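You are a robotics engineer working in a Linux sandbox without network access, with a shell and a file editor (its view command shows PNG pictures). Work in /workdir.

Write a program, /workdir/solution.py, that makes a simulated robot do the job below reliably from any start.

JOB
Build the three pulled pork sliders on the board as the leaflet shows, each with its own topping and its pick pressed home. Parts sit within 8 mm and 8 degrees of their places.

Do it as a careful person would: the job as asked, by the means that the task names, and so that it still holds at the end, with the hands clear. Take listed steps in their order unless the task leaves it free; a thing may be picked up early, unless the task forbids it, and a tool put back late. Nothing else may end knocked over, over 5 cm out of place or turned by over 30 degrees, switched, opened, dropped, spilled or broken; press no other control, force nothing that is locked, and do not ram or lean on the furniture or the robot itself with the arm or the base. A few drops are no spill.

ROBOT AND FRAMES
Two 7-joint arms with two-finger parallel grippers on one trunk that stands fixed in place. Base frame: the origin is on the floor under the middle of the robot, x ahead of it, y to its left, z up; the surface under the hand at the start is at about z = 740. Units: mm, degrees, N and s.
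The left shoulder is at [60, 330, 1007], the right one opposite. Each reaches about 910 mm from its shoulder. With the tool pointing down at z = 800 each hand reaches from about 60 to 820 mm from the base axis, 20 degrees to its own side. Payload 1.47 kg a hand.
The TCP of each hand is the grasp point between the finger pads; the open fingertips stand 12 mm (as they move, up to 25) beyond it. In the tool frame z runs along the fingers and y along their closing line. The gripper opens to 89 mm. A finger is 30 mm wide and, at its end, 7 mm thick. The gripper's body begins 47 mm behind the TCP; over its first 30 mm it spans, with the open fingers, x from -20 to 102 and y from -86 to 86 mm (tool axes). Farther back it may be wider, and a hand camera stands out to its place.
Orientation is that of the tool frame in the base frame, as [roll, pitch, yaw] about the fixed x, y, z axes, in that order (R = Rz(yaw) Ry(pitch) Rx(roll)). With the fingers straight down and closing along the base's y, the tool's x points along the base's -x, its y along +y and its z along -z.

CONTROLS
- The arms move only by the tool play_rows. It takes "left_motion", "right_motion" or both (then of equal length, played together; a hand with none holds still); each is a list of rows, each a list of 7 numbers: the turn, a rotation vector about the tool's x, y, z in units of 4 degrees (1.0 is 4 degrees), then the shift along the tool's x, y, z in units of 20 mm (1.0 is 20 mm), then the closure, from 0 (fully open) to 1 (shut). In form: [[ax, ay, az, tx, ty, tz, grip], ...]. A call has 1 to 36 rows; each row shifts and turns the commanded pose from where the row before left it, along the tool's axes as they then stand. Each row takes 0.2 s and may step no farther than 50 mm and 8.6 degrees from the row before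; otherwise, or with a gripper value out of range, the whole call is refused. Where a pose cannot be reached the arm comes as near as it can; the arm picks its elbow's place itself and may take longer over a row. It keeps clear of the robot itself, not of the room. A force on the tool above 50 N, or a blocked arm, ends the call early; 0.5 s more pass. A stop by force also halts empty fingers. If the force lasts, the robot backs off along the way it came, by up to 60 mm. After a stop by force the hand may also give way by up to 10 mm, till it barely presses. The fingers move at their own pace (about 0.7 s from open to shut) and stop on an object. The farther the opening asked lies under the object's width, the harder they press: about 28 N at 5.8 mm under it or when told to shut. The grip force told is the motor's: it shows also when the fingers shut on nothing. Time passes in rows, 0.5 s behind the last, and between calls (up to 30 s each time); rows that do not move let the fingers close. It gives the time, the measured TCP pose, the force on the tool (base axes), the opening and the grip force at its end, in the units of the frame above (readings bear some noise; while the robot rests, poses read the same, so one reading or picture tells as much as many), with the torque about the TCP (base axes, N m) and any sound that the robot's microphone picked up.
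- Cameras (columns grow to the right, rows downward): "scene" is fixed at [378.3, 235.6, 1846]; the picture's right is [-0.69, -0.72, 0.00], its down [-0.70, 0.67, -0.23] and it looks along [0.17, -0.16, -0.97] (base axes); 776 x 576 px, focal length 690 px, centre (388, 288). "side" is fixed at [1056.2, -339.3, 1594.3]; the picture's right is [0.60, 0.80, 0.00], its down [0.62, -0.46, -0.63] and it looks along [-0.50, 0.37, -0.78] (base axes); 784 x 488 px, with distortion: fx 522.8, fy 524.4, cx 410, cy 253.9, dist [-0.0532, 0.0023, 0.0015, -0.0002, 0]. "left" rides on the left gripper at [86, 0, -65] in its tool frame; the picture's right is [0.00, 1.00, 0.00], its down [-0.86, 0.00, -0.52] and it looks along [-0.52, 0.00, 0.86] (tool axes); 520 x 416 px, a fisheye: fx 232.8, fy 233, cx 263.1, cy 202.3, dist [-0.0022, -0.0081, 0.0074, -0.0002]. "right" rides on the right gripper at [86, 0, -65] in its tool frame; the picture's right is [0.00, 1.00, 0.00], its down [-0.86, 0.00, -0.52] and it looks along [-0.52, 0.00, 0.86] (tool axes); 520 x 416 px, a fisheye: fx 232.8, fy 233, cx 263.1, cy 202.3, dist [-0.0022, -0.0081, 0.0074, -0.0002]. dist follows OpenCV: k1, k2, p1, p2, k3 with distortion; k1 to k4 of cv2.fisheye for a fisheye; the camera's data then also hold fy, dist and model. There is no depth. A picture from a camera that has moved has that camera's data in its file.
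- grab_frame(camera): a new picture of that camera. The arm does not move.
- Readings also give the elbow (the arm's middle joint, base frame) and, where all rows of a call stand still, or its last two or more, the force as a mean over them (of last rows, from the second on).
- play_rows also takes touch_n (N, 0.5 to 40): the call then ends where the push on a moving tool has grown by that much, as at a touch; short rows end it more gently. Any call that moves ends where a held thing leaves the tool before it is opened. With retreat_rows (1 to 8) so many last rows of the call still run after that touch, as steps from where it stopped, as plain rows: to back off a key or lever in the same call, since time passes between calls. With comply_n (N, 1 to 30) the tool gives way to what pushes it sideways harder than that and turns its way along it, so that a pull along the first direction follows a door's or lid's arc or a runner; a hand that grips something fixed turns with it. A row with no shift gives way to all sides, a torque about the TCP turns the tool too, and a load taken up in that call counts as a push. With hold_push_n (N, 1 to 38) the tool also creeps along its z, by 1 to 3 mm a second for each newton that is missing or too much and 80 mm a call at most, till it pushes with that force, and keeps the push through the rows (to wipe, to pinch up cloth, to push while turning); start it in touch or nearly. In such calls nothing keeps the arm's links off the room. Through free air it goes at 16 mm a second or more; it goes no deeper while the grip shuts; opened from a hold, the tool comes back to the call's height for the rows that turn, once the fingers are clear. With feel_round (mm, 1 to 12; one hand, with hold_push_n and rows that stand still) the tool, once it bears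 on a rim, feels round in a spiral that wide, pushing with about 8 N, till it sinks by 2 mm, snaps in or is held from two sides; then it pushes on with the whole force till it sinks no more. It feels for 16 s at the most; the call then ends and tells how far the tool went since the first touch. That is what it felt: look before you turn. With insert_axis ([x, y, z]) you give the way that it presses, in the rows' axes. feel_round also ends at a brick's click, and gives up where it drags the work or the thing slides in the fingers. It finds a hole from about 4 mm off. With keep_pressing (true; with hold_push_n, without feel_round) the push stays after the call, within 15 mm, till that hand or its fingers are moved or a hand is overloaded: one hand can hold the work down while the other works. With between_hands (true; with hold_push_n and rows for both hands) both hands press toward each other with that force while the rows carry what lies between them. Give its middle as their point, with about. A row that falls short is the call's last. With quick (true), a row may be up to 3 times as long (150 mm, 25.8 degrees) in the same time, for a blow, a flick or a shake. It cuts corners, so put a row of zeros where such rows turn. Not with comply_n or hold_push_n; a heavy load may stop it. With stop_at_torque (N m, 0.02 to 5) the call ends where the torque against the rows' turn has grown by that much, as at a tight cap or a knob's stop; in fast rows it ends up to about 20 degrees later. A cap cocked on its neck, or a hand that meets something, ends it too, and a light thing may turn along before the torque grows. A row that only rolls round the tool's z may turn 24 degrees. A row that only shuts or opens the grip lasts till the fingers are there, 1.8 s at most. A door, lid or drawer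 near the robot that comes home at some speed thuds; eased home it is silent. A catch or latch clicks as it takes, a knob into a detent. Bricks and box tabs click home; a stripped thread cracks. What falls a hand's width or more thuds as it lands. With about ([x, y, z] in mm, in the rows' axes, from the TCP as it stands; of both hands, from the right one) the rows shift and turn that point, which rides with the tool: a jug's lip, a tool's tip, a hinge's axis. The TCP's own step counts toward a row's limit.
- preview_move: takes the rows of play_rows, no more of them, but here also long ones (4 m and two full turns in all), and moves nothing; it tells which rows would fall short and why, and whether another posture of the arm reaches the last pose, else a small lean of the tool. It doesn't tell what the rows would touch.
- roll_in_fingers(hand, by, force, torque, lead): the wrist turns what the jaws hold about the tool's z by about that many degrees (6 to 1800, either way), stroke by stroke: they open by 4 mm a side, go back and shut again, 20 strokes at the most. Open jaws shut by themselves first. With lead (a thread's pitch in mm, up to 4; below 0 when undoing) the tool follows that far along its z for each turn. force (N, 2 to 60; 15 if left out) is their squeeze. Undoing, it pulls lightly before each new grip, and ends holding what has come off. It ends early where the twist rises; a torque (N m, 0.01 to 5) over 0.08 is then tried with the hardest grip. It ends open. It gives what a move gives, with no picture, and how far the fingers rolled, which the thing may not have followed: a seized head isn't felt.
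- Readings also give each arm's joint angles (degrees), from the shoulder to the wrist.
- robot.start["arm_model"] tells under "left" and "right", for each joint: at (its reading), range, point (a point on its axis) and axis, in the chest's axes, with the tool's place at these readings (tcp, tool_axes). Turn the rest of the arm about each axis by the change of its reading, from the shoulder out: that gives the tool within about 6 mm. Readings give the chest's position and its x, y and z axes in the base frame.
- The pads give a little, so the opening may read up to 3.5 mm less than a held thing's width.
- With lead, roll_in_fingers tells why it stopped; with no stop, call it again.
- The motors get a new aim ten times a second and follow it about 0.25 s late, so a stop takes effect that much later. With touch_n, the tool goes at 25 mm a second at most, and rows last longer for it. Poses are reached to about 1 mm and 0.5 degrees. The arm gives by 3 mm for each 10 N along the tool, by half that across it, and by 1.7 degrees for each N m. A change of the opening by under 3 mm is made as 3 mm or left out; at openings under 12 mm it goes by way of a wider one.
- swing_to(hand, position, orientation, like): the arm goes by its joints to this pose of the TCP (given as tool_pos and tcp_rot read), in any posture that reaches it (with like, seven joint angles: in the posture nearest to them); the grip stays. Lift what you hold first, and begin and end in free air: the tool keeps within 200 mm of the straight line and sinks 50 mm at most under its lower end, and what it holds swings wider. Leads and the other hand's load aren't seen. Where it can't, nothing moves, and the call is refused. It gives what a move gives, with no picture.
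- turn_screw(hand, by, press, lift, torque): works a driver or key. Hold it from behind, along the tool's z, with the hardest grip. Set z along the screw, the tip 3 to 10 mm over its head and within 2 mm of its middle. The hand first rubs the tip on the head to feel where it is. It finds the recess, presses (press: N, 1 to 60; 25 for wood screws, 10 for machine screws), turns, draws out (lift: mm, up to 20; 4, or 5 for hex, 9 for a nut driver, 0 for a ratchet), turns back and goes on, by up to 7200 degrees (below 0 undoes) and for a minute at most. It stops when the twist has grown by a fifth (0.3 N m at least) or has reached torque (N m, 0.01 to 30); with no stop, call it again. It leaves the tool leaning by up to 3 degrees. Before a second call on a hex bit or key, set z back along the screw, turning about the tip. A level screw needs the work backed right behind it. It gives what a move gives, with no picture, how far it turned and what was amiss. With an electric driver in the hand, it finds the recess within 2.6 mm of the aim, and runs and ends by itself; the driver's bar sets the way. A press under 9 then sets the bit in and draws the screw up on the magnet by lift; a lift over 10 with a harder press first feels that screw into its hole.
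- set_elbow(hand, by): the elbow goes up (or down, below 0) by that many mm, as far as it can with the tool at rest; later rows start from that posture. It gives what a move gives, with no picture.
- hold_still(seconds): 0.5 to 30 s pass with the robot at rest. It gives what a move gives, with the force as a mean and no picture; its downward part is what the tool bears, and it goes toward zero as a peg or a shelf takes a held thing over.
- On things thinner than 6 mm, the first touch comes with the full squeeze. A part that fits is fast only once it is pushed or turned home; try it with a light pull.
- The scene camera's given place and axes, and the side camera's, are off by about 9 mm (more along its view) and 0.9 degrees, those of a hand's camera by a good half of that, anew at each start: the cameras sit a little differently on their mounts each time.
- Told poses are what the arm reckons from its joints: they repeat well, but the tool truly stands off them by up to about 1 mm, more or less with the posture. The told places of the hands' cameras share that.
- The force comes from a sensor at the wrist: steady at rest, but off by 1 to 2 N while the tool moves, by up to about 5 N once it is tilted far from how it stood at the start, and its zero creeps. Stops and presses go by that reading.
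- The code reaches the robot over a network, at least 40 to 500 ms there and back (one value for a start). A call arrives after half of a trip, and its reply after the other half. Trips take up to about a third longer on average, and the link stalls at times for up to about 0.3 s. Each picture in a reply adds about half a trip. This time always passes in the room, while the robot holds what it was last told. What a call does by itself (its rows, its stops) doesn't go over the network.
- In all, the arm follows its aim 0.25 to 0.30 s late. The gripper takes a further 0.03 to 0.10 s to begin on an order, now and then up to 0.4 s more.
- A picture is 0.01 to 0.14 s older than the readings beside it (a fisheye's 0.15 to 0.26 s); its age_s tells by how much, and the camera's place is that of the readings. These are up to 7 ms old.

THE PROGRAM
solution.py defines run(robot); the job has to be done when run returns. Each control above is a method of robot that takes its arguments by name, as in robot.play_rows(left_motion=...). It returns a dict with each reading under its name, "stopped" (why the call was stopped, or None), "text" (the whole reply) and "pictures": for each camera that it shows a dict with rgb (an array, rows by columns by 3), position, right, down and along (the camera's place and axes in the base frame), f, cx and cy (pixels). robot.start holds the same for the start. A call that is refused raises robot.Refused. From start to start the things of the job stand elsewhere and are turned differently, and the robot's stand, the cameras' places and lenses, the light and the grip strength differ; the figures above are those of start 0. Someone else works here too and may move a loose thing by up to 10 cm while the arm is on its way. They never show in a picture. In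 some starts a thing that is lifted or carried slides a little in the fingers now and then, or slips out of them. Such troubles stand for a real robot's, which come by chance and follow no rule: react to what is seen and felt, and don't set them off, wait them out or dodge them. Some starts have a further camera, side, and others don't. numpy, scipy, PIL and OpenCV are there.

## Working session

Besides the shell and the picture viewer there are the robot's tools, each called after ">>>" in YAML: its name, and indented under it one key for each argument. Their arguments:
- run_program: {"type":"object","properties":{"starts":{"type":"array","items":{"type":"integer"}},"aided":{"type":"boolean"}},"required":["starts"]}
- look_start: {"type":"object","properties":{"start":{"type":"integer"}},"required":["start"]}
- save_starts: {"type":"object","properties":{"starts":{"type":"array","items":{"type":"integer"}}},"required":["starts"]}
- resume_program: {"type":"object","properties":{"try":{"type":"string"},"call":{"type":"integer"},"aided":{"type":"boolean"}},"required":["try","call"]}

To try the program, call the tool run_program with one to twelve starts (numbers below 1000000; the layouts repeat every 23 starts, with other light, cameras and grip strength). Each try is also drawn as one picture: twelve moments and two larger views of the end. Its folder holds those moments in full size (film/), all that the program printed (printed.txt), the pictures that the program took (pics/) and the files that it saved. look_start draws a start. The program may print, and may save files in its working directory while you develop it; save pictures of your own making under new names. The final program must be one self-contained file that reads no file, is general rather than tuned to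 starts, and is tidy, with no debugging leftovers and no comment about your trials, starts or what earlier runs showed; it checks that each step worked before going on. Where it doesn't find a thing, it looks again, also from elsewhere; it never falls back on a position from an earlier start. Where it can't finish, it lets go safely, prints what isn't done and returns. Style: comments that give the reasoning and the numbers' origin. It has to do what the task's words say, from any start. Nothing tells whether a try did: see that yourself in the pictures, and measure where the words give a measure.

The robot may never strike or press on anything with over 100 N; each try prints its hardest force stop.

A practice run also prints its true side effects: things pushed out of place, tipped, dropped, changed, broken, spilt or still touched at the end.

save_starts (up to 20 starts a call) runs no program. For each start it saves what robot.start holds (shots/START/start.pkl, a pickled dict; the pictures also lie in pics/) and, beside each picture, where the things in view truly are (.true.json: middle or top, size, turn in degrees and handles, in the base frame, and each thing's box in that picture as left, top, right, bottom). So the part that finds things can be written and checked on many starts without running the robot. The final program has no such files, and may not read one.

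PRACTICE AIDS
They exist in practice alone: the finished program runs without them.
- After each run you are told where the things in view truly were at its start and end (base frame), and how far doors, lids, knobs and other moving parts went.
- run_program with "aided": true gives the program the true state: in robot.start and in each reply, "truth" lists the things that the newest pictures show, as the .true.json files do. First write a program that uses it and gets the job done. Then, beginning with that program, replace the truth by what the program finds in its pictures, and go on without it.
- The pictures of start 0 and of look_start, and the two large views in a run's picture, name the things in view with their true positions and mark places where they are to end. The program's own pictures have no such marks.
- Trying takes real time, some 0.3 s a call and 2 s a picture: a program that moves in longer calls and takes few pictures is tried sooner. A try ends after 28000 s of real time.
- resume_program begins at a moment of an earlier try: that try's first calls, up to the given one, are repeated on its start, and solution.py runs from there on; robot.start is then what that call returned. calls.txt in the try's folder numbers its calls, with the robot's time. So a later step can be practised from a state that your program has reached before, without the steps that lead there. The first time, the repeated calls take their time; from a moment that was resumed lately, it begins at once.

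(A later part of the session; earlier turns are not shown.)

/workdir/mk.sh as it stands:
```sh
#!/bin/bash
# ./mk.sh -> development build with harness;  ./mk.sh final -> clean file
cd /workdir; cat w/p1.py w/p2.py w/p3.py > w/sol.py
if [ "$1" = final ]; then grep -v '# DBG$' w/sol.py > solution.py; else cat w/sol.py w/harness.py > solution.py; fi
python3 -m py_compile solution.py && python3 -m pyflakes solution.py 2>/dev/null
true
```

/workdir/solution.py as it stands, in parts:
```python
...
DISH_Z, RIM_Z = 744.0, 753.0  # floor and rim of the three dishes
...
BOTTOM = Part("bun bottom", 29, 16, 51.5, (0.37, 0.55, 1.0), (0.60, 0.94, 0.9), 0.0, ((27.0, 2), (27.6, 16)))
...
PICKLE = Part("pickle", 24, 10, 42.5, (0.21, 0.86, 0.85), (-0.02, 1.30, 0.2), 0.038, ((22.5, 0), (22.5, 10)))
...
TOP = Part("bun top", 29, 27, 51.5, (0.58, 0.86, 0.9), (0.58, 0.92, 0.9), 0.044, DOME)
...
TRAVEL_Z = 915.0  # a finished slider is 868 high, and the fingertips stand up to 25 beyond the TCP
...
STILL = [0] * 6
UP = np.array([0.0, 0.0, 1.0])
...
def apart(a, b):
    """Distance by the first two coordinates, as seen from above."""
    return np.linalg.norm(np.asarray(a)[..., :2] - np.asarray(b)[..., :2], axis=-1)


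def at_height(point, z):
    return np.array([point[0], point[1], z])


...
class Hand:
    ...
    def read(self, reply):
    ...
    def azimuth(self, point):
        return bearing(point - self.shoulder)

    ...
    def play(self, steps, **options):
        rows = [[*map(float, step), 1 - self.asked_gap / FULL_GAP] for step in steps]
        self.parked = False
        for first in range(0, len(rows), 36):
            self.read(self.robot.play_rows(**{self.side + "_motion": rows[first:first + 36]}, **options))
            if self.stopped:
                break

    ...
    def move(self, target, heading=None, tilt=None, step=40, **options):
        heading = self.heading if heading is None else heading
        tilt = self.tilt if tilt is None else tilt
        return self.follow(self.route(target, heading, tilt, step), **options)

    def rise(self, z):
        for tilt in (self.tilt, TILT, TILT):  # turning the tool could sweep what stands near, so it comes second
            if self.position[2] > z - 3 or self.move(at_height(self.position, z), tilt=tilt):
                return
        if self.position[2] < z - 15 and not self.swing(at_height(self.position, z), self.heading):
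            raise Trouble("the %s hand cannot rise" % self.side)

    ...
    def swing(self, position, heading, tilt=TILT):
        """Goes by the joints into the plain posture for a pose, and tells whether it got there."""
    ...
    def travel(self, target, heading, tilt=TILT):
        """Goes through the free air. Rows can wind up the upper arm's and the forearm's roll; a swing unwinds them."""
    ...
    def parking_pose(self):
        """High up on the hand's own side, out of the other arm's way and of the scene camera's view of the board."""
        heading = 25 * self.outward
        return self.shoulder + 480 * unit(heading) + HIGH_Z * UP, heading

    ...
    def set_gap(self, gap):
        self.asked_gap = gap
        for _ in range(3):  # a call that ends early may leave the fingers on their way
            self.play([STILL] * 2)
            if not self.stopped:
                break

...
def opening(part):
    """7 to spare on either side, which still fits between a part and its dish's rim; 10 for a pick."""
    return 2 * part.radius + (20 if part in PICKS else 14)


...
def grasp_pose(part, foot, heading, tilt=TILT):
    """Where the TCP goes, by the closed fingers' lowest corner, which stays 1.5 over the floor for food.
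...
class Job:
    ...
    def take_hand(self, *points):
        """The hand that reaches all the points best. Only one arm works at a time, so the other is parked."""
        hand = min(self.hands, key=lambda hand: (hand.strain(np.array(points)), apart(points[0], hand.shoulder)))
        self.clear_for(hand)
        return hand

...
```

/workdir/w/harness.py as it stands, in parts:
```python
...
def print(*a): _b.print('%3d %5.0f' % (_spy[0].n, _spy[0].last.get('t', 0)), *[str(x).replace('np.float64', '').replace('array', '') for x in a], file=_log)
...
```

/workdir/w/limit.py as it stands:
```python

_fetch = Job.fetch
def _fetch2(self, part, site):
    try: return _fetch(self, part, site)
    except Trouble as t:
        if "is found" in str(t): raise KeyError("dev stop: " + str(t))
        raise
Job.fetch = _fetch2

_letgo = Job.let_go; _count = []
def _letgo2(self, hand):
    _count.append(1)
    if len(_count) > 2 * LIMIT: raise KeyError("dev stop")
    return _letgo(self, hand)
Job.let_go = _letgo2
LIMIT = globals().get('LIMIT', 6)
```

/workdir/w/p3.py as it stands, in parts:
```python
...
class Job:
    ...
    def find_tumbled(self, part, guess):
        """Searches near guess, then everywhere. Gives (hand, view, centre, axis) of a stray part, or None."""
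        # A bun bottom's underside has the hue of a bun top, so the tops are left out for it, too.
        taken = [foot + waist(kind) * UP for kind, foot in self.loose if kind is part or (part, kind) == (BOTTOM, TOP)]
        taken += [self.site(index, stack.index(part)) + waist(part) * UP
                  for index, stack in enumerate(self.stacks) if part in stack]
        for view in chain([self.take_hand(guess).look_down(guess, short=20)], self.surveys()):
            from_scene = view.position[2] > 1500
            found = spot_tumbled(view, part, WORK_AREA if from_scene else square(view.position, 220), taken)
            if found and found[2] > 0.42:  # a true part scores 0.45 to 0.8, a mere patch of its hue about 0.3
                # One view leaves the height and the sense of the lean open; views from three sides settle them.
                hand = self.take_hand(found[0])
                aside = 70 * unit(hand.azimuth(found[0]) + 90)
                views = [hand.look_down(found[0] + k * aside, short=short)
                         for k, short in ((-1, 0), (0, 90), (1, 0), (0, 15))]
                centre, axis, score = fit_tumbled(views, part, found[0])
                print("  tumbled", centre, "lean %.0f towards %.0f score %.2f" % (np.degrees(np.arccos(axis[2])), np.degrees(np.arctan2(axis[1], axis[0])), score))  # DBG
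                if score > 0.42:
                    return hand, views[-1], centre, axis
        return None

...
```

```bash
cd /workdir && sed -n '/^611 /,/^758 /p' runs/104_start376/log.txt | cut -c1-150 | grep -v "stem\|short\|unwind" | head -50
```

```text
611  1016   tumbled [ 470.4 -301.7  750.2] lean 18 towards 24 score 0.77
611  1016   room -8.6 744.0 True
620  1029   found pickle [ 469.8 -301.8  745.6] on 744.0 miss 0.3 swell -1.2 support 0.94
622  1034   grip 44.6 5.3 [-0.6 -2.2  3.2]
626  1041 Setback: the pickle slipped out of the fingers.
634  1056    ~ AT slider board [474.0, 181.0, 749.0] tilt 0 pic 173
634  1056    ~ AT bun bottom [387.0, 196.0, 766.0] tilt 0 pic 173
634  1056    ~ AT pulled pork portion [561.0, 163.0, 783.0] tilt 0 pic 173
634  1056    ~ AT coleslaw portion [561.0, 164.0, 797.0] tilt 0 pic 173
634  1056    ~ AT bun bottom [473.0, 181.0, 766.0] tilt 0 pic 173
634  1056    ~ AT pulled pork portion [472.0, 180.0, 783.0] tilt 0 pic 173
634  1056    ~ AT pickle slice [469.0, -5.0, 749.0] tilt 0 pic 173
634  1056    ~ AT bun bottom [560.0, 165.0, 766.0] tilt 0 pic 173
634  1056    ~ AT onion slice [331.0, 90.0, 749.0] tilt 0 pic 173
643  1069   tumbled [469.   -5.2 749.1] lean 16 towards 141 score 0.65
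643  1069   room 4.0 758.0 True
655  1091   found pickle [468.8  -4.9 742.6] on 742.5834073421202 miss 0.2 swell -2.4 support 1.00
656  1095    >> stopped in row 15 (right hand): the force on the tool changed by as much as (61.9, 0.1, [467.6, -4.2, 776.0])
656  1095 Setback: the fingers met something beside the pickle.
668  1108   tumbled [469.1  -5.1 750.8] lean 18 towards 27 score 0.65
668  1108   room -8.0 758.0 True
677  1125   found pickle [469.1  -5.4 744.9] on 744.9080112469832 miss 0.0 swell -2.5 support 1.00
678  1130    >> stopped in row 15 (right hand): the force on the tool changed by as much as (61.9, 0.8, [467.4, -5.0, 776.4])
678  1130 Setback: the fingers met something beside the pickle.
690  1142   tumbled [468.9  -5.1 750. ] lean 11 towards 108 score 0.64
690  1142   room -20.0 758.0 True
699  1160   found pickle [469.1  -5.7 746. ] on 745.964791403149 miss 0.1 swell -2.7 support 1.00
701  1165   grip 42.8 1.1 [-1.1  0.5  1.9]
703  1169    ~ held pickle slice [460.0, 32.0, 807.0] tilt 0 pic 197
703  1169   site in doubt None
708  1176    ~ held pickle slice [467.0, 41.0, 888.0] tilt 0 pic 198
710  1178    ~ held pickle slice [442.0, 141.0, 888.0] tilt 0 pic 199
710  1178   inspect 1 pulled pork [-2.3  0.6] swell 0.8 support 0.65
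712  1180    ~ held pickle slice [436.0, 132.0, 808.0] tilt 0 pic 200
712  1180   below (([-1.8, -0.1]), (0.3), (0.88))
712  1180   held (([1.7, 0.8, 0. ]), (-1.4), (0.75)) 42.8 1.5
719  1189    ~ AT pickle slice [473.0, 179.0, 797.0] tilt 0 pic 201
719  1189   inspect 1 pickle [-0.2 -1.5] swell 0.7 support 1.00
724  1195   found onion [331.2  90.4 744.5] on 744.0 miss 0.2 swell -0.3 support 1.00
726  1199   grip 47.5 3.7 [-0.2  0.5  0.1]
728  1201    ~ held onion slice [354.0, 144.0, 809.0] tilt 0 pic 204
728  1201   below None
728  1201   site in doubt [ 472.4  180.9 -190.5]
731  1204    ~ held onion slice [359.0, 153.0, 890.0] tilt 0 pic 205
731  1204   inspect 2 bun bottom [ 0.1 -0.7] swell -0.8 support 1.00
731  1204 Setback: the pulled pork of slider 3 is not in its place.
748  1227   tumbled [343.  174.1 766.3] lean 61 towards 176 score 0.34
758  1248   tumbled [ 674.9 -329.7  753.4] lean 17 towards 105 score 0.64
```

View /workdir/runs/104_start376/film.png

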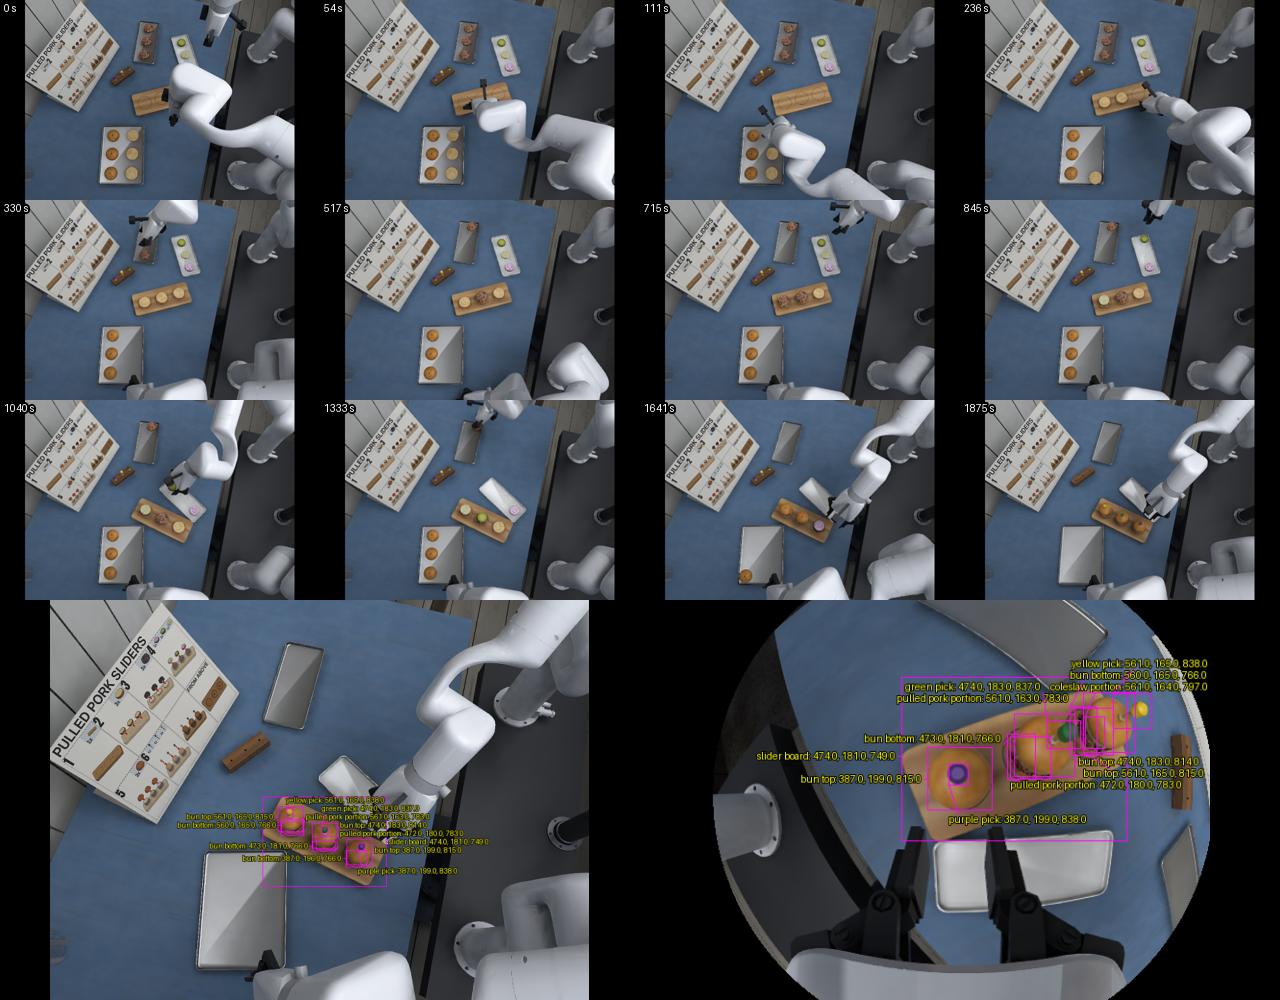

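```bash
cd /workdir && sed -n '/^195 /,/^471 /p' runs/104_start376/log.txt | cut -c1-150 | grep -v "stem\|short\|unwind\|grain\|>> stopped" | head -70
```

```text
195   336   grip 51.8 4.8 [ 0.2 -0.1  0. ]
195   336 INJECT pulled pork 15 14
205   350 Setback: the pulled pork slipped out of the fingers.
211   362    ~ AT pulled pork portion [645.0, -131.0, 753.0] tilt 0 pic 53
220   379   tumbled [ 645.  -130.5  756.3] lean 24 towards 157 score 0.63
220   379   room -0.6 744.0 True
229   395   found pulled pork [ 645.2 -130.4  744.4] on 744.0 miss 0.2 swell 0.0 support 0.92
231   400   grip 51.5 4.6 [-0.1  0.   0.6]
233   403    ~ held pulled pork portion [533.0, 80.0, 803.0] tilt 0 pic 61
233   403   below (([-1.7,  0.6]), (-0.5), (1.0))
233   403   held (([0.1, 0.8, 0. ]), (-0.7), (0.83)) 51.5 4.3
240   412    ~ AT pulled pork portion [582.0, 118.0, 783.0] tilt 0 pic 62
240   412   inspect 0 pulled pork [ 1.9 -1.4] swell -0.0 support 0.88
245   419   found pulled pork [ 674.5 -227.8  742.2] on 744.0 miss 0.2 swell -0.1 support 0.94
247   423   grip 52.6 6.3 [0.5 0.2 0.4]
249   427    ~ held pulled pork portion [458.0, 32.0, 802.0] tilt 0 pic 65
249   427   below (([-0.5,  0.6]), (-0.6), (1.0))
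249   427   held (([-1. ,  0.4,  0. ]), (-1.0), (0.79)) 52.6 5.4
256   437    ~ AT pulled pork portion [504.0, 74.0, 783.0] tilt 0 pic 66
256   437   inspect 1 pulled pork [-1.8 -0.4] swell 1.2 support 0.56
261   444   found pulled pork [ 687.3 -311.5  742.4] on 744.0 miss 0.1 swell -0.1 support 0.92
263   449   grip 52.6 5.4 [ 0.5 -0.3 -0.6]
263   449 INJECT pulled pork 19 13
273   465 Setback: the pulled pork slipped out of the fingers.
278   472    ~ AT pulled pork portion [675.0, -330.0, 753.0] tilt 0 pic 69
287   490   tumbled [582.  118.2 781.5] lean 26 towards -24 score 0.48
294   505   grip 52.6 3.9 [-0.8  2.  -0.5]
294   505   laying flat left turn -2 skew 0 lean -26
302   521    ~ AT pulled pork portion [467.0, 584.0, 749.0] tilt 0 pic 76
310   532   tumbled [465.7 583.5 747.1] lean 2 towards 79 score 0.69
310   532   room 6.0 740.0 True
319   546   found pulled pork [465.4 582.8 737.2] on 740.0 miss 0.1 swell -1.0 support 0.96
321   551   grip 51.5 4.5 [-1.2  0.8  0.7]
323   557    ~ held pulled pork portion [383.0, 68.0, 805.0] tilt 0 pic 84
323   557   below (([ 0.5, -0.3]), (-1.0), (1.0))
323   557   held (([ 0.9, -0.1,  0. ]), (-1.2), (0.94)) 51.5 4.8
330   567    ~ AT pulled pork portion [427.0, 29.0, 783.0] tilt 0 pic 85
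330   567   inspect 2 pulled pork [-1.2 -0.4] swell 0.8 support 0.67
336   578   found coleslaw [ 447.1 -207.1  742.4] on 744.0 miss 0.0 swell -0.1 support 1.00
338   583   grip 47.2 4.1 [ 0.2 -0.1 -0.5]
340   587    ~ held coleslaw portion [532.0, 78.0, 809.0] tilt 0 pic 88
340   587   below None
340   587   site in doubt [ 505.5   74.7 -149. ]
343   590    ~ held coleslaw portion [543.0, 87.0, 890.0] tilt 0 pic 89
343   590   inspect 0 bun bottom [-1.3  1.2] swell -0.6 support 1.00
343   590 Setback: the pulled pork of slider 1 is not in its place.
361   622   tumbled [423.5  29.4 782.7] lean 56 towards 5 score 0.49
369   641   grip 51.8 4.6 [ 0.  -0.1  0. ]
369   641   laying flat right turn -40 skew 0 lean -56
377   658    ~ AT pulled pork portion [559.0, -435.0, 749.0] tilt 0 pic 97
385   670   tumbled [ 559.5 -434.4  747.9] lean 2 towards -95 score 0.69
385   670   room 6.0 740.0 True
394   683   found pulled pork [ 559.5 -434.4  739.1] on 740.0 miss 0.4 swell -0.7 support 0.98
396   687   grip 51.8 3.7 [-0.1 -0.2  1.8]
398   693    ~ held pulled pork portion [536.0, 80.0, 819.0] tilt 0 pic 105
398   693   below (([-1.4,  0.9]), (-0.6), (1.0))
398   693   held (([ 0.1, -0.2,  0. ]), (-0.3), (0.79)) 51.8 3.7
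405   703   inspect 0 pulled pork [ 1.8 -0.3] swell -0.2 support 0.88
415   721   tumbled [ 447.2 -206.6  749.3] lean 14 towards 38 score 0.52
415   721   room 6.0 744.0 True
424   734   found coleslaw [ 446.9 -206.2  742.6] on 744.0 miss 0.2 swell -0.0 support 1.00
426   739   grip 47.5 3.7 [ 0.2 -0.3 -0.3]
428   743    ~ held coleslaw portion [535.0, 81.0, 809.0] tilt 1 pic 115
428   743   below (([ 1.1, -0.9]), (-0.0), (0.88))
428   743   held (([ 1.4, -0.5,  0. ]), (-0.3), (0.94)) 47.5 4.0
435   752    ~ AT coleslaw portion [581.0, 120.0, 797.0] tilt 0 pic 116
435   752   inspect 0 coleslaw [0.4 0. ] swell 0.3 support 1.00
440   759   found pickle [ 485.6 -275.3  745.5] on 744.0 miss 0.1 swell -1.2 support 0.96
443   765   settling 40.0 15.9
444   766   settling 46.4 0.0
```

```bash
cd /workdir && python3 - <<'EOF'
import glob,re,numpy as np,collections
G=collections.defaultdict(list); S=collections.defaultdict(list)
for f in glob.glob('runs/09[4-9]*/log.txt')+glob.glob('runs/10*/log.txt')+glob.glob('runs/08*/log.txt'):
    name=None
    for l in open(f):
        m=re.search(r'found ([a-z ]+) \[',l)
        if m: name=m[1]
        if 'tumbled' in l: name=None
        m=re.search(r' (grip|settling) ([\d.]+) ([\d.]+)',l)
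        if m and name and 'pick' not in name.split():
            (G if m[1]=='grip' else S)[name].append((float(m[2]),float(m[3])))
for k,v in G.items():
    v=np.array(v); print(k,len(v),'gap',np.percentile(v[:,0],[0,5,50,95,100]).round(1),'F',np.percentile(v[:,1],[0,5,50,95,100]).round(1),'\n    settling',S[k][:24])
EOF
```

```text
bun bottom 84 gap [49.1 50.5 52.4 52.9 53.1] F [1.  1.3 2.  3.8 4.5] 
    settling [(52.0, 0.0), (52.0, 0.6), (52.0, 0.0)]
pulled pork 89 gap [51.5 51.9 52.4 52.9 52.9] F [2.6 3.  4.2 6.1 6.9] 
    settling [(53.6, 0.1), (55.1, 8.8), (54.7, 8.4), (54.7, 8.4), (54.7, 8.1)]
coleslaw 29 gap [46.8 47.2 47.5 48.  48. ] F [3.1 3.3 4.  5.5 6. ] 
    settling []
pickle 40 gap [41.2 42.  43.1 44.6 44.8] F [0.9 1.1 1.9 5.3 6.6] 
    settling [(45.2, 0.2), (40.0, 15.9), (46.4, 0.0), (43.3, 0.7)]
onion 29 gap [47.2 47.3 47.6 48.1 48.1] F [2.9 3.1 4.1 5.4 5.9] 
    settling []
bun top 85 gap [49.5 50.  52.  52.6 52.9] F [1.1 1.4 2.1 3.2 4.5] 
    settling [(52.6, 0.8), (52.0, 8.1)]
```

```bash
cd /workdir && cat > w/d2.py <<'EOF'

def run(robot):
    np.set_printoptions(precision=1, suppress=True)
    job = Job(robot)
    for hand in job.hands: hand.swing(*hand.parking_pose())
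    names = {"bun bottom": BOTTOM, "pickle slice": PICKLE, "bun top": TOP}
    truth = robot.grab_frame(camera="scene")["truth"]
    done = set()
    for t in truth:
        part = names.get(t["name"])
        if part is None or part in done: continue
        done.add(part)
        foot = at_height(t["centre"], DISH_Z)
        hand = job.take_hand(foot)
        heading = hand.azimuth(foot)
        hand.asked_gap = opening(part)
        target = grasp_pose(part, foot, heading)
        hand.travel(at_height(target, TRAVEL_Z), heading)
        hand.move(target + 20 * UP); hand.move(target, step=4)
        for stages in ((0,), (3.1, 0)):
            out = []
            for k in range(7):
                hand.set_gap(opening(part))
                for s in stages:
                    hand.asked_gap = part.squeeze + s; hand.play([STILL]); out.append("%.1f/%.1f" % (hand.gap, hand.grip_force))
                hand.play([STILL]); out.append("%.1f/%.1f |" % (hand.gap, hand.grip_force))
            print(part.name, stages, " ".join(out))
        hand.set_gap(0); hand.set_gap(0); print("hard", hand.gap, hand.grip_force)
        hand.set_gap(opening(part)); hand.move(target + 40 * UP)
        print([q for q in robot.grab_frame(camera=hand.side)["truth"] if apart(q["centre"], foot) < 20])
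        hand.rise(TRAVEL_Z)
EOF
cat w/final_v4.py w/d2.py > solution.py
```

```text
(no output)
```

>>> run_program:
  starts: [376]
  aided: true

```text
start 376: the program ran to its end; ended at 223 s after 179 calls; force stops 0; side effects: ws heel0 broken; ws crown0 broken; ws topping1 broken; picture: runs/105_start376/film.png
truly, at the start (base frame, mm): slider board middle [505.0, 75.0, 749.0], turned 31.0 degrees; bun bottom middle [540.0, 455.0, 752.0], turned -74.0 degrees; pulled pork portion middle [662.0, -144.0, 753.0], turned -81.0 degrees; coleslaw portion middle [447.0, -207.0, 749.0], turned -61.0 degrees; bun top middle [631.0, 481.0, 757.0], turned -74.0 degrees; bun bottom middle [564.0, 374.0, 752.0], turned -74.0 degrees; pulled pork portion middle [674.0, -228.0, 753.0], turned -81.0 degrees; pickle slice middle [486.0, -275.0, 749.0], turned -61.0 degrees; bun top middle [654.0, 399.0, 757.0], turned -74.0 degrees; bun bottom middle [587.0, 292.0, 752.0], turned -74.0 degrees; pulled pork portion middle [687.0, -312.0, 753.0], turned -81.0 degrees; onion slice middle [409.0, -140.0, 749.0], turned -61.0 degrees; bun top middle [677.0, 318.0, 757.0], turned -74.0 degrees; yellow pick middle [733.0, 9.0, 777.0], turned -124.0 degrees; green pick middle [708.0, -28.0, 777.0], turned -124.0 degrees; purple pick middle [758.0, 47.0, 777.0], turned -124.0 degrees
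truly, at the end (base frame, mm): slider board middle [505.0, 75.0, 749.0], turned 31.0 degrees; bun bottom middle [558.0, 461.0, 752.0], turned -72.0 degrees; pulled pork portion middle [662.0, -144.0, 753.0], turned -81.0 degrees; coleslaw portion middle [447.0, -207.0, 749.0], turned -60.0 degrees; bun top middle [644.0, 486.0, 757.0], turned -72.0 degrees; bun bottom middle [564.0, 373.0, 752.0], turned -74.0 degrees; pulled pork portion middle [674.0, -228.0, 753.0], turned -81.0 degrees; pickle slice middle [490.0, -277.0, 749.0], turned -59.0 degrees; bun top middle [654.0, 399.0, 757.0], turned -74.0 degrees; bun bottom middle [587.0, 292.0, 752.0], turned -74.0 degrees; pulled pork portion middle [687.0, -312.0, 753.0], turned -81.0 degrees; onion slice middle [409.0, -139.0, 749.0], turned -60.0 degrees; bun top middle [677.0, 317.0, 757.0], turned -74.0 degrees; yellow pick middle [733.0, 9.0, 777.0], turned -124.0 degrees; green pick middle [708.0, -28.0, 777.0], turned -124.0 degrees; purple pick middle [758.0, 47.0, 777.0], turned -124.0 degrees
bun bottom (0,) 51.8/7.1 53.3/4.4 | 52.6/2.2 52.6/1.6 | 52.6/2.3 52.6/2.0 | 51.8/1.6 51.8/1.9 | 51.8/0.9 51.8/1.5 | 51.8/1.5 51.8/1.5 | 51.8/1.5 52.6/1.3 |
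bun bottom (3.1, 0) 54.0/2.0 54.7/5.3 53.3/2.7 | 54.7/0.7 53.3/3.8 51.1/1.3 | 54.4/1.6 52.6/6.2 54.4/0.1 | 54.7/1.1 53.3/2.9 51.1/1.8 | 54.4/0.7 51.8/1.4 51.8/1.6 | 54.7/0.1 52.9/3.5 51.8/1.6 | 50.8/13.1 52.6/3.1 51.8/1.3 |
hard 25.9 20.3
[{'name': 'bun bottom', 'centre': [558.0, 461.0, 752.0], 'size': [58.0, 58.0, 16.0], 'yaw': -72.0, 'tilt': 2, 'foot_top_z': [743.0, 761.0]}]
bun top (0,) 50.0/3.9 50.0/3.9 | 50.4/3.4 50.4/3.3 | 51.8/2.4 51.8/1.9 | 51.8/2.3 51.8/2.5 | 51.8/1.9 51.8/2.6 | 52.9/2.3 53.6/3.3 | 51.8/1.5 51.8/1.3 |
bun top (3.1, 0) 54.4/0.9 54.4/3.4 51.1/1.3 | 54.7/0.6 54.7/0.0 51.8/1.7 | 54.7/0.1 52.6/1.8 51.8/1.5 | 54.4/0.6 51.8/1.7 51.5/1.6 | 52.9/0.5 52.6/2.3 52.6/2.4 | 54.4/0.2 50.4/1.9 50.4/1.7 | 54.4/0.6 53.3/0.1 51.1/1.8 |
hard 28.8 19.4
[{'name': 'bun top', 'centre': [644.0, 486.0, 757.0], 'size': [58.0, 58.0, 27.0], 'yaw': -72.0, 'tilt': 1, 'foot_top_z': [743.0, 771.0]}]
pickle (0,) 43.6/6.0 43.6/3.7 | 43.2/1.8 43.2/1.6 | 41.8/9.2 43.9/2.9 | 42.5/2.2 42.5/1.6 | 43.2/1.7 42.8/1.0 | 43.6/0.7 43.6/0.8 | 43.2/1.9 43.2/1.3 |
pickle (3.1, 0) 46.4/0.5 43.2/1.0 43.2/1.4 | 45.7/0.1 43.2/0.9 43.2/1.3 | 45.7/0.7 42.5/2.5 42.5/1.8 | 45.4/0.5 42.5/2.4 42.5/1.8 | 45.7/0.5 42.5/2.0 42.1/1.7 | 46.1/0.0 41.8/2.9 41.0/2.7 | 45.7/1.1 41.8/2.3 41.8/1.8 |
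hard 24.5 18.9
[{'name': 'pickle slice', 'centre': [490.0, -277.0, 749.0], 'size': [48.0, 48.0, 10.0], 'yaw': -59.0, 'tilt': 0, 'foot_top_z': [744.0, 754.0]}]
```

```bash
cd /workdir && python3 - <<'EOF'
def sub(f, a, b):
    s = open(f).read()
    assert s.count(a) == 1, (f, a, s.count(a))
    open(f, 'w').write(s.replace(a, b))
sub('w/p3.py','''                if score > 0.42:
                    return hand''','''                # The scene camera errs by up to 25, so only now can a part be told for sure from one that is taken.
                if score > 0.42 and all(apart(centre, other) > 15 for other in taken):
                    return hand''')
EOF
./mk.sh final; awk 'length>120 {print FILENAME": "FNR": "length}' solution.py; sed -n '/def sight/,/def grasp(/p' solution.py; sed -n '/def find_tumbled/,/def tip/p' solution.py
./mk.sh; cat w/slip3.py >> solution.py; echo "KINDS=PARTS[:6]; SPAN=(12, 22); LIMIT=20" >> solution.py; cat w/limit.py >> solution.py; python3 -m py_compile solution.py
```

```text
    def sight(self, hand, part, guess):
        """Locates a part from above and from close by. Gives (foot, heading) with the hand over it, or None."""
        for short in (20, 45, 0) * 2:  # glare depends on the viewpoint, so each attempt looks from another
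            above = hand.look_down(guess, short=short)
            area = square(guess, 170)  # the part may have been moved by 100
            self.note(above, PARTS, area)
            foot = self.take_nearest(part, guess, 30)
            if foot is None:
                self.note(above, [part], area, LEVELS[:0:-1])
                foot = self.take_nearest(part, guess, 150)
            if foot is None:
                return None
            moved, guess = apart(foot, guess) > 30, foot
            if moved:
                continue
            fix = measure(above, part, foot, 3)
            if fix and part not in PICKS and abs(fix.swell) > 1:  # what looks larger lies nearer the camera
                foot = foot + (above.position - foot - eye_level(part) * UP) * fix.swell / (part.radius + fix.swell)
            # Nothing lies lower than its ground, and the hand must not go down as if it did.
            foot = slide(above, part, foot, max(foot[2], self.ground(above, part, foot)))
            heading = self.choose_heading(hand, part, self.settle(above, part, foot), above)
            close = self.hover(hand, part, foot, heading)
            fix = measure(close, part, foot, max(4, part.radius // 4))
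            if fix is None:
                self.blocked.append((foot, heading))
                continue
            point, miss = triangulate(part, [(above, foot), (close, fix.foot)])
            level = self.settle(above, part, point)[2]
            if miss < 2.5 and point[2] > TABLE_Z - 10:  # else the part has moved between the two pictures
                guess = slide(close, part, fix.foot, level)
                if not self.draw_clear(hand, part, guess, heading, above):
                    return guess, heading
        return None

    def grasp(self, hand, part, foot, heading, tilt=TILT, narrowing=0, slack=0):
    def find_tumbled(self, part, guess):
        """Searches near guess, then everywhere. Gives (hand, view, centre, axis) of a stray part, or None."""
        # A bun bottom's underside has the hue of a bun top, so the tops are left out for it, too.
        taken = [foot + waist(kind) * UP for kind, foot in self.loose if kind is part or (part, kind) == (BOTTOM, TOP)]
        taken += [self.site(index, stack.index(part)) + waist(part) * UP
                  for index, stack in enumerate(self.stacks) if part in stack]
        for view in chain([self.take_hand(guess).look_down(guess, short=20)], self.surveys()):
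            from_scene = view.position[2] > 1500
            found = spot_tumbled(view, part, WORK_AREA if from_scene else square(view.position, 220), taken)
            if found and found[2] > 0.42:  # a true part scores 0.45 to 0.8, a mere patch of its hue about 0.3
                # One view leaves the height and the sense of the lean open; views from three sides settle them.
                hand = self.take_hand(found[0])
                aside = 70 * unit(hand.azimuth(found[0]) + 90)
                views = [hand.look_down(found[0] + k * aside, short=short)
                         for k, short in ((-1, 0), (0, 90), (1, 0), (0, 15))]
                centre, axis, score = fit_tumbled(views, part, found[0])
                # The scene camera errs by up to 25, so only now can a part be told for sure from one that is taken.
                if score > 0.42 and all(apart(centre, other) > 15 for other in taken):
                    return hand, views[-1], centre, axis
        return None

    def tip(self, hand, centre, place, tilt, lean):
```

>>> run_program:
  starts: [376,375,377,378]
  aided: true

```text
start 376: the program ran to its end; ended at 1271 s after 738 calls; force stops 0; side effects: none; picture: runs/106_start376/film.png
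truly, at the start (base frame, mm): slider board middle [505.0, 75.0, 749.0], turned 31.0 degrees; bun bottom middle [540.0, 455.0, 752.0], turned -74.0 degrees; pulled pork portion middle [662.0, -144.0, 753.0], turned -81.0 degrees; coleslaw portion middle [447.0, -207.0, 749.0], turned -61.0 degrees; bun top middle [631.0, 481.0, 757.0], turned -74.0 degrees; bun bottom middle [564.0, 374.0, 752.0], turned -74.0 degrees; pulled pork portion middle [674.0, -228.0, 753.0], turned -81.0 degrees; pickle slice middle [486.0, -275.0, 749.0], turned -61.0 degrees; bun top middle [654.0, 399.0, 757.0], turned -74.0 degrees; bun bottom middle [587.0, 292.0, 752.0], turned -74.0 degrees; pulled pork portion middle [687.0, -312.0, 753.0], turned -81.0 degrees; onion slice middle [409.0, -140.0, 749.0], turned -61.0 degrees; bun top middle [677.0, 318.0, 757.0], turned -74.0 degrees; yellow pick middle [733.0, 9.0, 777.0], turned -124.0 degrees; green pick middle [708.0, -28.0, 777.0], turned -124.0 degrees; purple pick middle [758.0, 47.0, 777.0], turned -124.0 degrees
truly, at the end (base frame, mm): slider board middle [505.0, 75.0, 749.0], turned 31.0 degrees; bun bottom middle [428.0, 31.0, 766.0], turned -99.0 degrees; pulled pork portion middle [580.0, 120.0, 783.0], turned -29.0 degrees; coleslaw portion middle [582.0, 120.0, 797.0], turned -38.0 degrees; bun top middle [428.0, 27.0, 815.0], turned -83.0 degrees; bun bottom middle [504.0, 74.0, 766.0], turned -110.0 degrees; pulled pork portion middle [504.0, 75.0, 783.0], turned -48.0 degrees; pickle slice middle [504.0, 74.0, 796.0], turned -84.0 degrees; bun top middle [505.0, 75.0, 814.0], turned -110.0 degrees; bun bottom middle [579.0, 121.0, 766.0], turned -138.0 degrees; pulled pork portion middle [428.0, 30.0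, 783.0], turned 11.0 degrees; onion slice middle [430.0, 29.0, 797.0], turned -74.0 degrees; bun top middle [582.0, 119.0, 815.0], turned -97.0 degrees; yellow pick middle [582.0, 119.0, 838.0], turned -120.0 degrees; green pick middle [505.0, 75.0, 837.0], turned -106.0 degrees; purple pick middle [428.0, 27.0, 838.0], turned -140.0 degrees

start 375: the program ran to its end; ended at 1511 s after 825 calls; force stops 0; side effects: none; picture: runs/106_start375/film.png
truly, at the start (base frame, mm): slider board middle [537.0, 4.0, 749.0], turned -133.0 degrees; bun bottom middle [560.0, 425.0, 752.0], turned -69.0 degrees; pulled pork portion middle [700.0, -249.0, 753.0], turned -85.0 degrees; coleslaw portion middle [546.0, -307.0, 749.0], turned -92.0 degrees; bun top middle [648.0, 459.0, 757.0], turned -69.0 degrees; bun bottom middle [591.0, 345.0, 752.0], turned -69.0 degrees; pulled pork portion middle [707.0, -334.0, 753.0], turned -85.0 degrees; pickle slice middle [544.0, -385.0, 749.0], turned -92.0 degrees; bun top middle [679.0, 379.0, 757.0], turned -69.0 degrees; bun bottom middle [622.0, 266.0, 752.0], turned -69.0 degrees; pulled pork portion middle [713.0, -419.0, 753.0], turned -85.0 degrees; onion slice middle [549.0, -229.0, 749.0], turned -92.0 degrees; bun top middle [709.0, 300.0, 757.0], turned -69.0 degrees; yellow pick middle [743.0, 73.0, 777.0], turned -96.0 degrees; green pick middle [738.0, 28.0, 777.0], turned -96.0 degrees; purple pick middle [748.0, 118.0, 777.0], turned -96.0 degrees
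truly, at the end (base frame, mm): slider board middle [537.0, 4.0, 749.0], turned -133.0 degrees; bun bottom middle [475.0, -60.0, 766.0], turned -94.0 degrees; pulled pork portion middle [601.0, 68.0, 783.0], turned -132.0 degrees; coleslaw portion middle [596.0, 67.0, 797.0], turned -58.0 degrees; bun top middle [476.0, -62.0, 815.0], turned -77.0 degrees; bun bottom middle [535.0, 3.0, 766.0], turned -90.0 degrees; pulled pork portion middle [536.0, 1.0, 783.0], turned -46.0 degrees; pickle slice middle [537.0, 4.0, 797.0], turned -110.0 degrees; bun top middle [537.0, 4.0, 815.0], turned -92.0 degrees; bun bottom middle [596.0, 68.0, 766.0], turned -143.0 degrees; pulled pork portion middle [476.0, -62.0, 783.0], turned 21.0 degrees; onion slice middle [478.0, -59.0, 797.0], turned -146.0 degrees; bun top middle [597.0, 66.0, 815.0], turned -166.0 degrees; yellow pick middle [597.0, 66.0, 838.0], turned -102.0 degrees; green pick middle [537.0, 4.0, 837.0], turned -132.0 degrees; purple pick middle [476.0, -62.0, 838.0], turned -123.0 degrees

start 377: the program ran to its end; ended at 1637 s after 843 calls; force stops 0; side effects: none; picture: runs/106_start377/film.png
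truly, at the start (base frame, mm): slider board middle [656.0, 12.0, 749.0], turned -93.0 degrees; bun bottom middle [589.0, 447.0, 752.0], turned -106.0 degrees; pulled pork portion middle [757.0, -260.0, 753.0], turned -101.0 degrees; coleslaw portion middle [542.0, -308.0, 749.0], turned -87.0 degrees; bun top middle [680.0, 422.0, 757.0], turned -106.0 degrees; bun bottom middle [566.0, 365.0, 752.0], turned -106.0 degrees; pulled pork portion middle [741.0, -343.0, 753.0], turned -101.0 degrees; pickle slice middle [546.0, -385.0, 749.0], turned -87.0 degrees; bun top middle [657.0, 340.0, 757.0], turned -106.0 degrees; bun bottom middle [544.0, 283.0, 752.0], turned -106.0 degrees; pulled pork portion middle [725.0, -427.0, 753.0], turned -101.0 degrees; onion slice middle [537.0, -230.0, 749.0], turned -87.0 degrees; bun top middle [634.0, 258.0, 757.0], turned -106.0 degrees; yellow pick middle [798.0, -113.0, 777.0], turned -76.0 degrees; green pick middle [808.0, -157.0, 777.0], turned -76.0 degrees; purple pick middle [787.0, -70.0, 777.0], turned -76.0 degrees
truly, at the end (base frame, mm): slider board middle [656.0, 12.0, 749.0], turned -93.0 degrees; bun bottom middle [652.0, -76.0, 766.0], turned -78.0 degrees; pulled pork portion middle [660.0, 101.0, 783.0], turned -137.0 degrees; coleslaw portion middle [661.0, 100.0, 797.0], turned -54.0 degrees; bun top middle [653.0, -78.0, 815.0], turned 180.0 degrees; bun bottom middle [657.0, 12.0, 766.0], turned -138.0 degrees; pulled pork portion middle [655.0, 12.0, 783.0], turned -71.0 degrees; pickle slice middle [655.0, 12.0, 796.0], turned -108.0 degrees; bun top middle [658.0, 12.0, 815.0], turned -134.0 degrees; bun bottom middle [661.0, 99.0, 766.0], turned -120.0 degrees; pulled pork portion middle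 [650.0, -77.0, 783.0], turned -69.0 degrees; onion slice middle [650.0, -77.0, 797.0], turned -16.0 degrees; bun top middle [663.0, 102.0, 815.0], turned -122.0 degrees; yellow pick middle [663.0, 102.0, 838.0], turned -70.0 degrees; green pick middle [658.0, 12.0, 837.0], turned -70.0 degrees; purple pick middle [653.0, -78.0, 838.0], turned -88.0 degrees

start 378: the program ran to its end; ended at 1415 s after 708 calls; force stops 0; side effects: none; picture: runs/106_start378/film.png
truly, at the start (base frame, mm): slider board middle [558.0, 47.0, 749.0], turned 56.0 degrees; bun bottom middle [501.0, 457.0, 752.0], turned -88.0 degrees; pulled pork portion middle [702.0, -194.0, 753.0], turned -85.0 degrees; coleslaw portion middle [520.0, -286.0, 749.0], turned -72.0 degrees; bun top middle [595.0, 460.0, 757.0], turned -88.0 degrees; bun bottom middle [503.0, 372.0, 752.0], turned -88.0 degrees; pulled pork portion middle [710.0, -279.0, 753.0], turned -85.0 degrees; pickle slice middle [544.0, -360.0, 749.0], turned -72.0 degrees; bun top middle [597.0, 375.0, 757.0], turned -88.0 degrees; bun bottom middle [506.0, 287.0, 752.0], turned -88.0 degrees; pulled pork portion middle [718.0, -363.0, 753.0], turned -85.0 degrees; onion slice middle [496.0, -212.0, 749.0], turned -72.0 degrees; bun top middle [600.0, 290.0, 757.0], turned -88.0 degrees; yellow pick middle [783.0, -20.0, 777.0], turned -89.0 degrees; green pick middle [783.0, -65.0, 777.0], turned -89.0 degrees; purple pick middle [782.0, 25.0, 777.0], turned -89.0 degrees
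truly, at the end (base frame, mm): slider board middle [558.0, 47.0, 749.0], turned 56.0 degrees; bun bottom middle [508.0, -27.0, 766.0], turned -173.0 degrees; pulled pork portion middle [607.0, 120.0, 783.0], turned -120.0 degrees; coleslaw portion middle [608.0, 119.0, 797.0], turned -38.0 degrees; bun top middle [509.0, -27.0, 815.0], turned -156.0 degrees; bun bottom middle [557.0, 46.0, 766.0], turned -124.0 degrees; pulled pork portion middle [556.0, 47.0, 783.0], turned -52.0 degrees; pickle slice middle [558.0, 47.0, 796.0], turned -1.0 degrees; bun top middle [557.0, 46.0, 814.0], turned -126.0 degrees; bun bottom middle [609.0, 120.0, 766.0], turned -70.0 degrees; pulled pork portion middle [507.0, -26.0, 783.0], turned -45.0 degrees; onion slice middle [510.0, -25.0, 797.0], turned -98.0 degrees; bun top middle [610.0, 119.0, 815.0], turned -75.0 degrees; yellow pick middle [610.0, 119.0, 838.0], turned -59.0 degrees; green pick middle [557.0, 46.0, 836.0], turned -74.0 degrees; purple pick middle [509.0, -27.0, 838.0], turned -105.0 degrees
```

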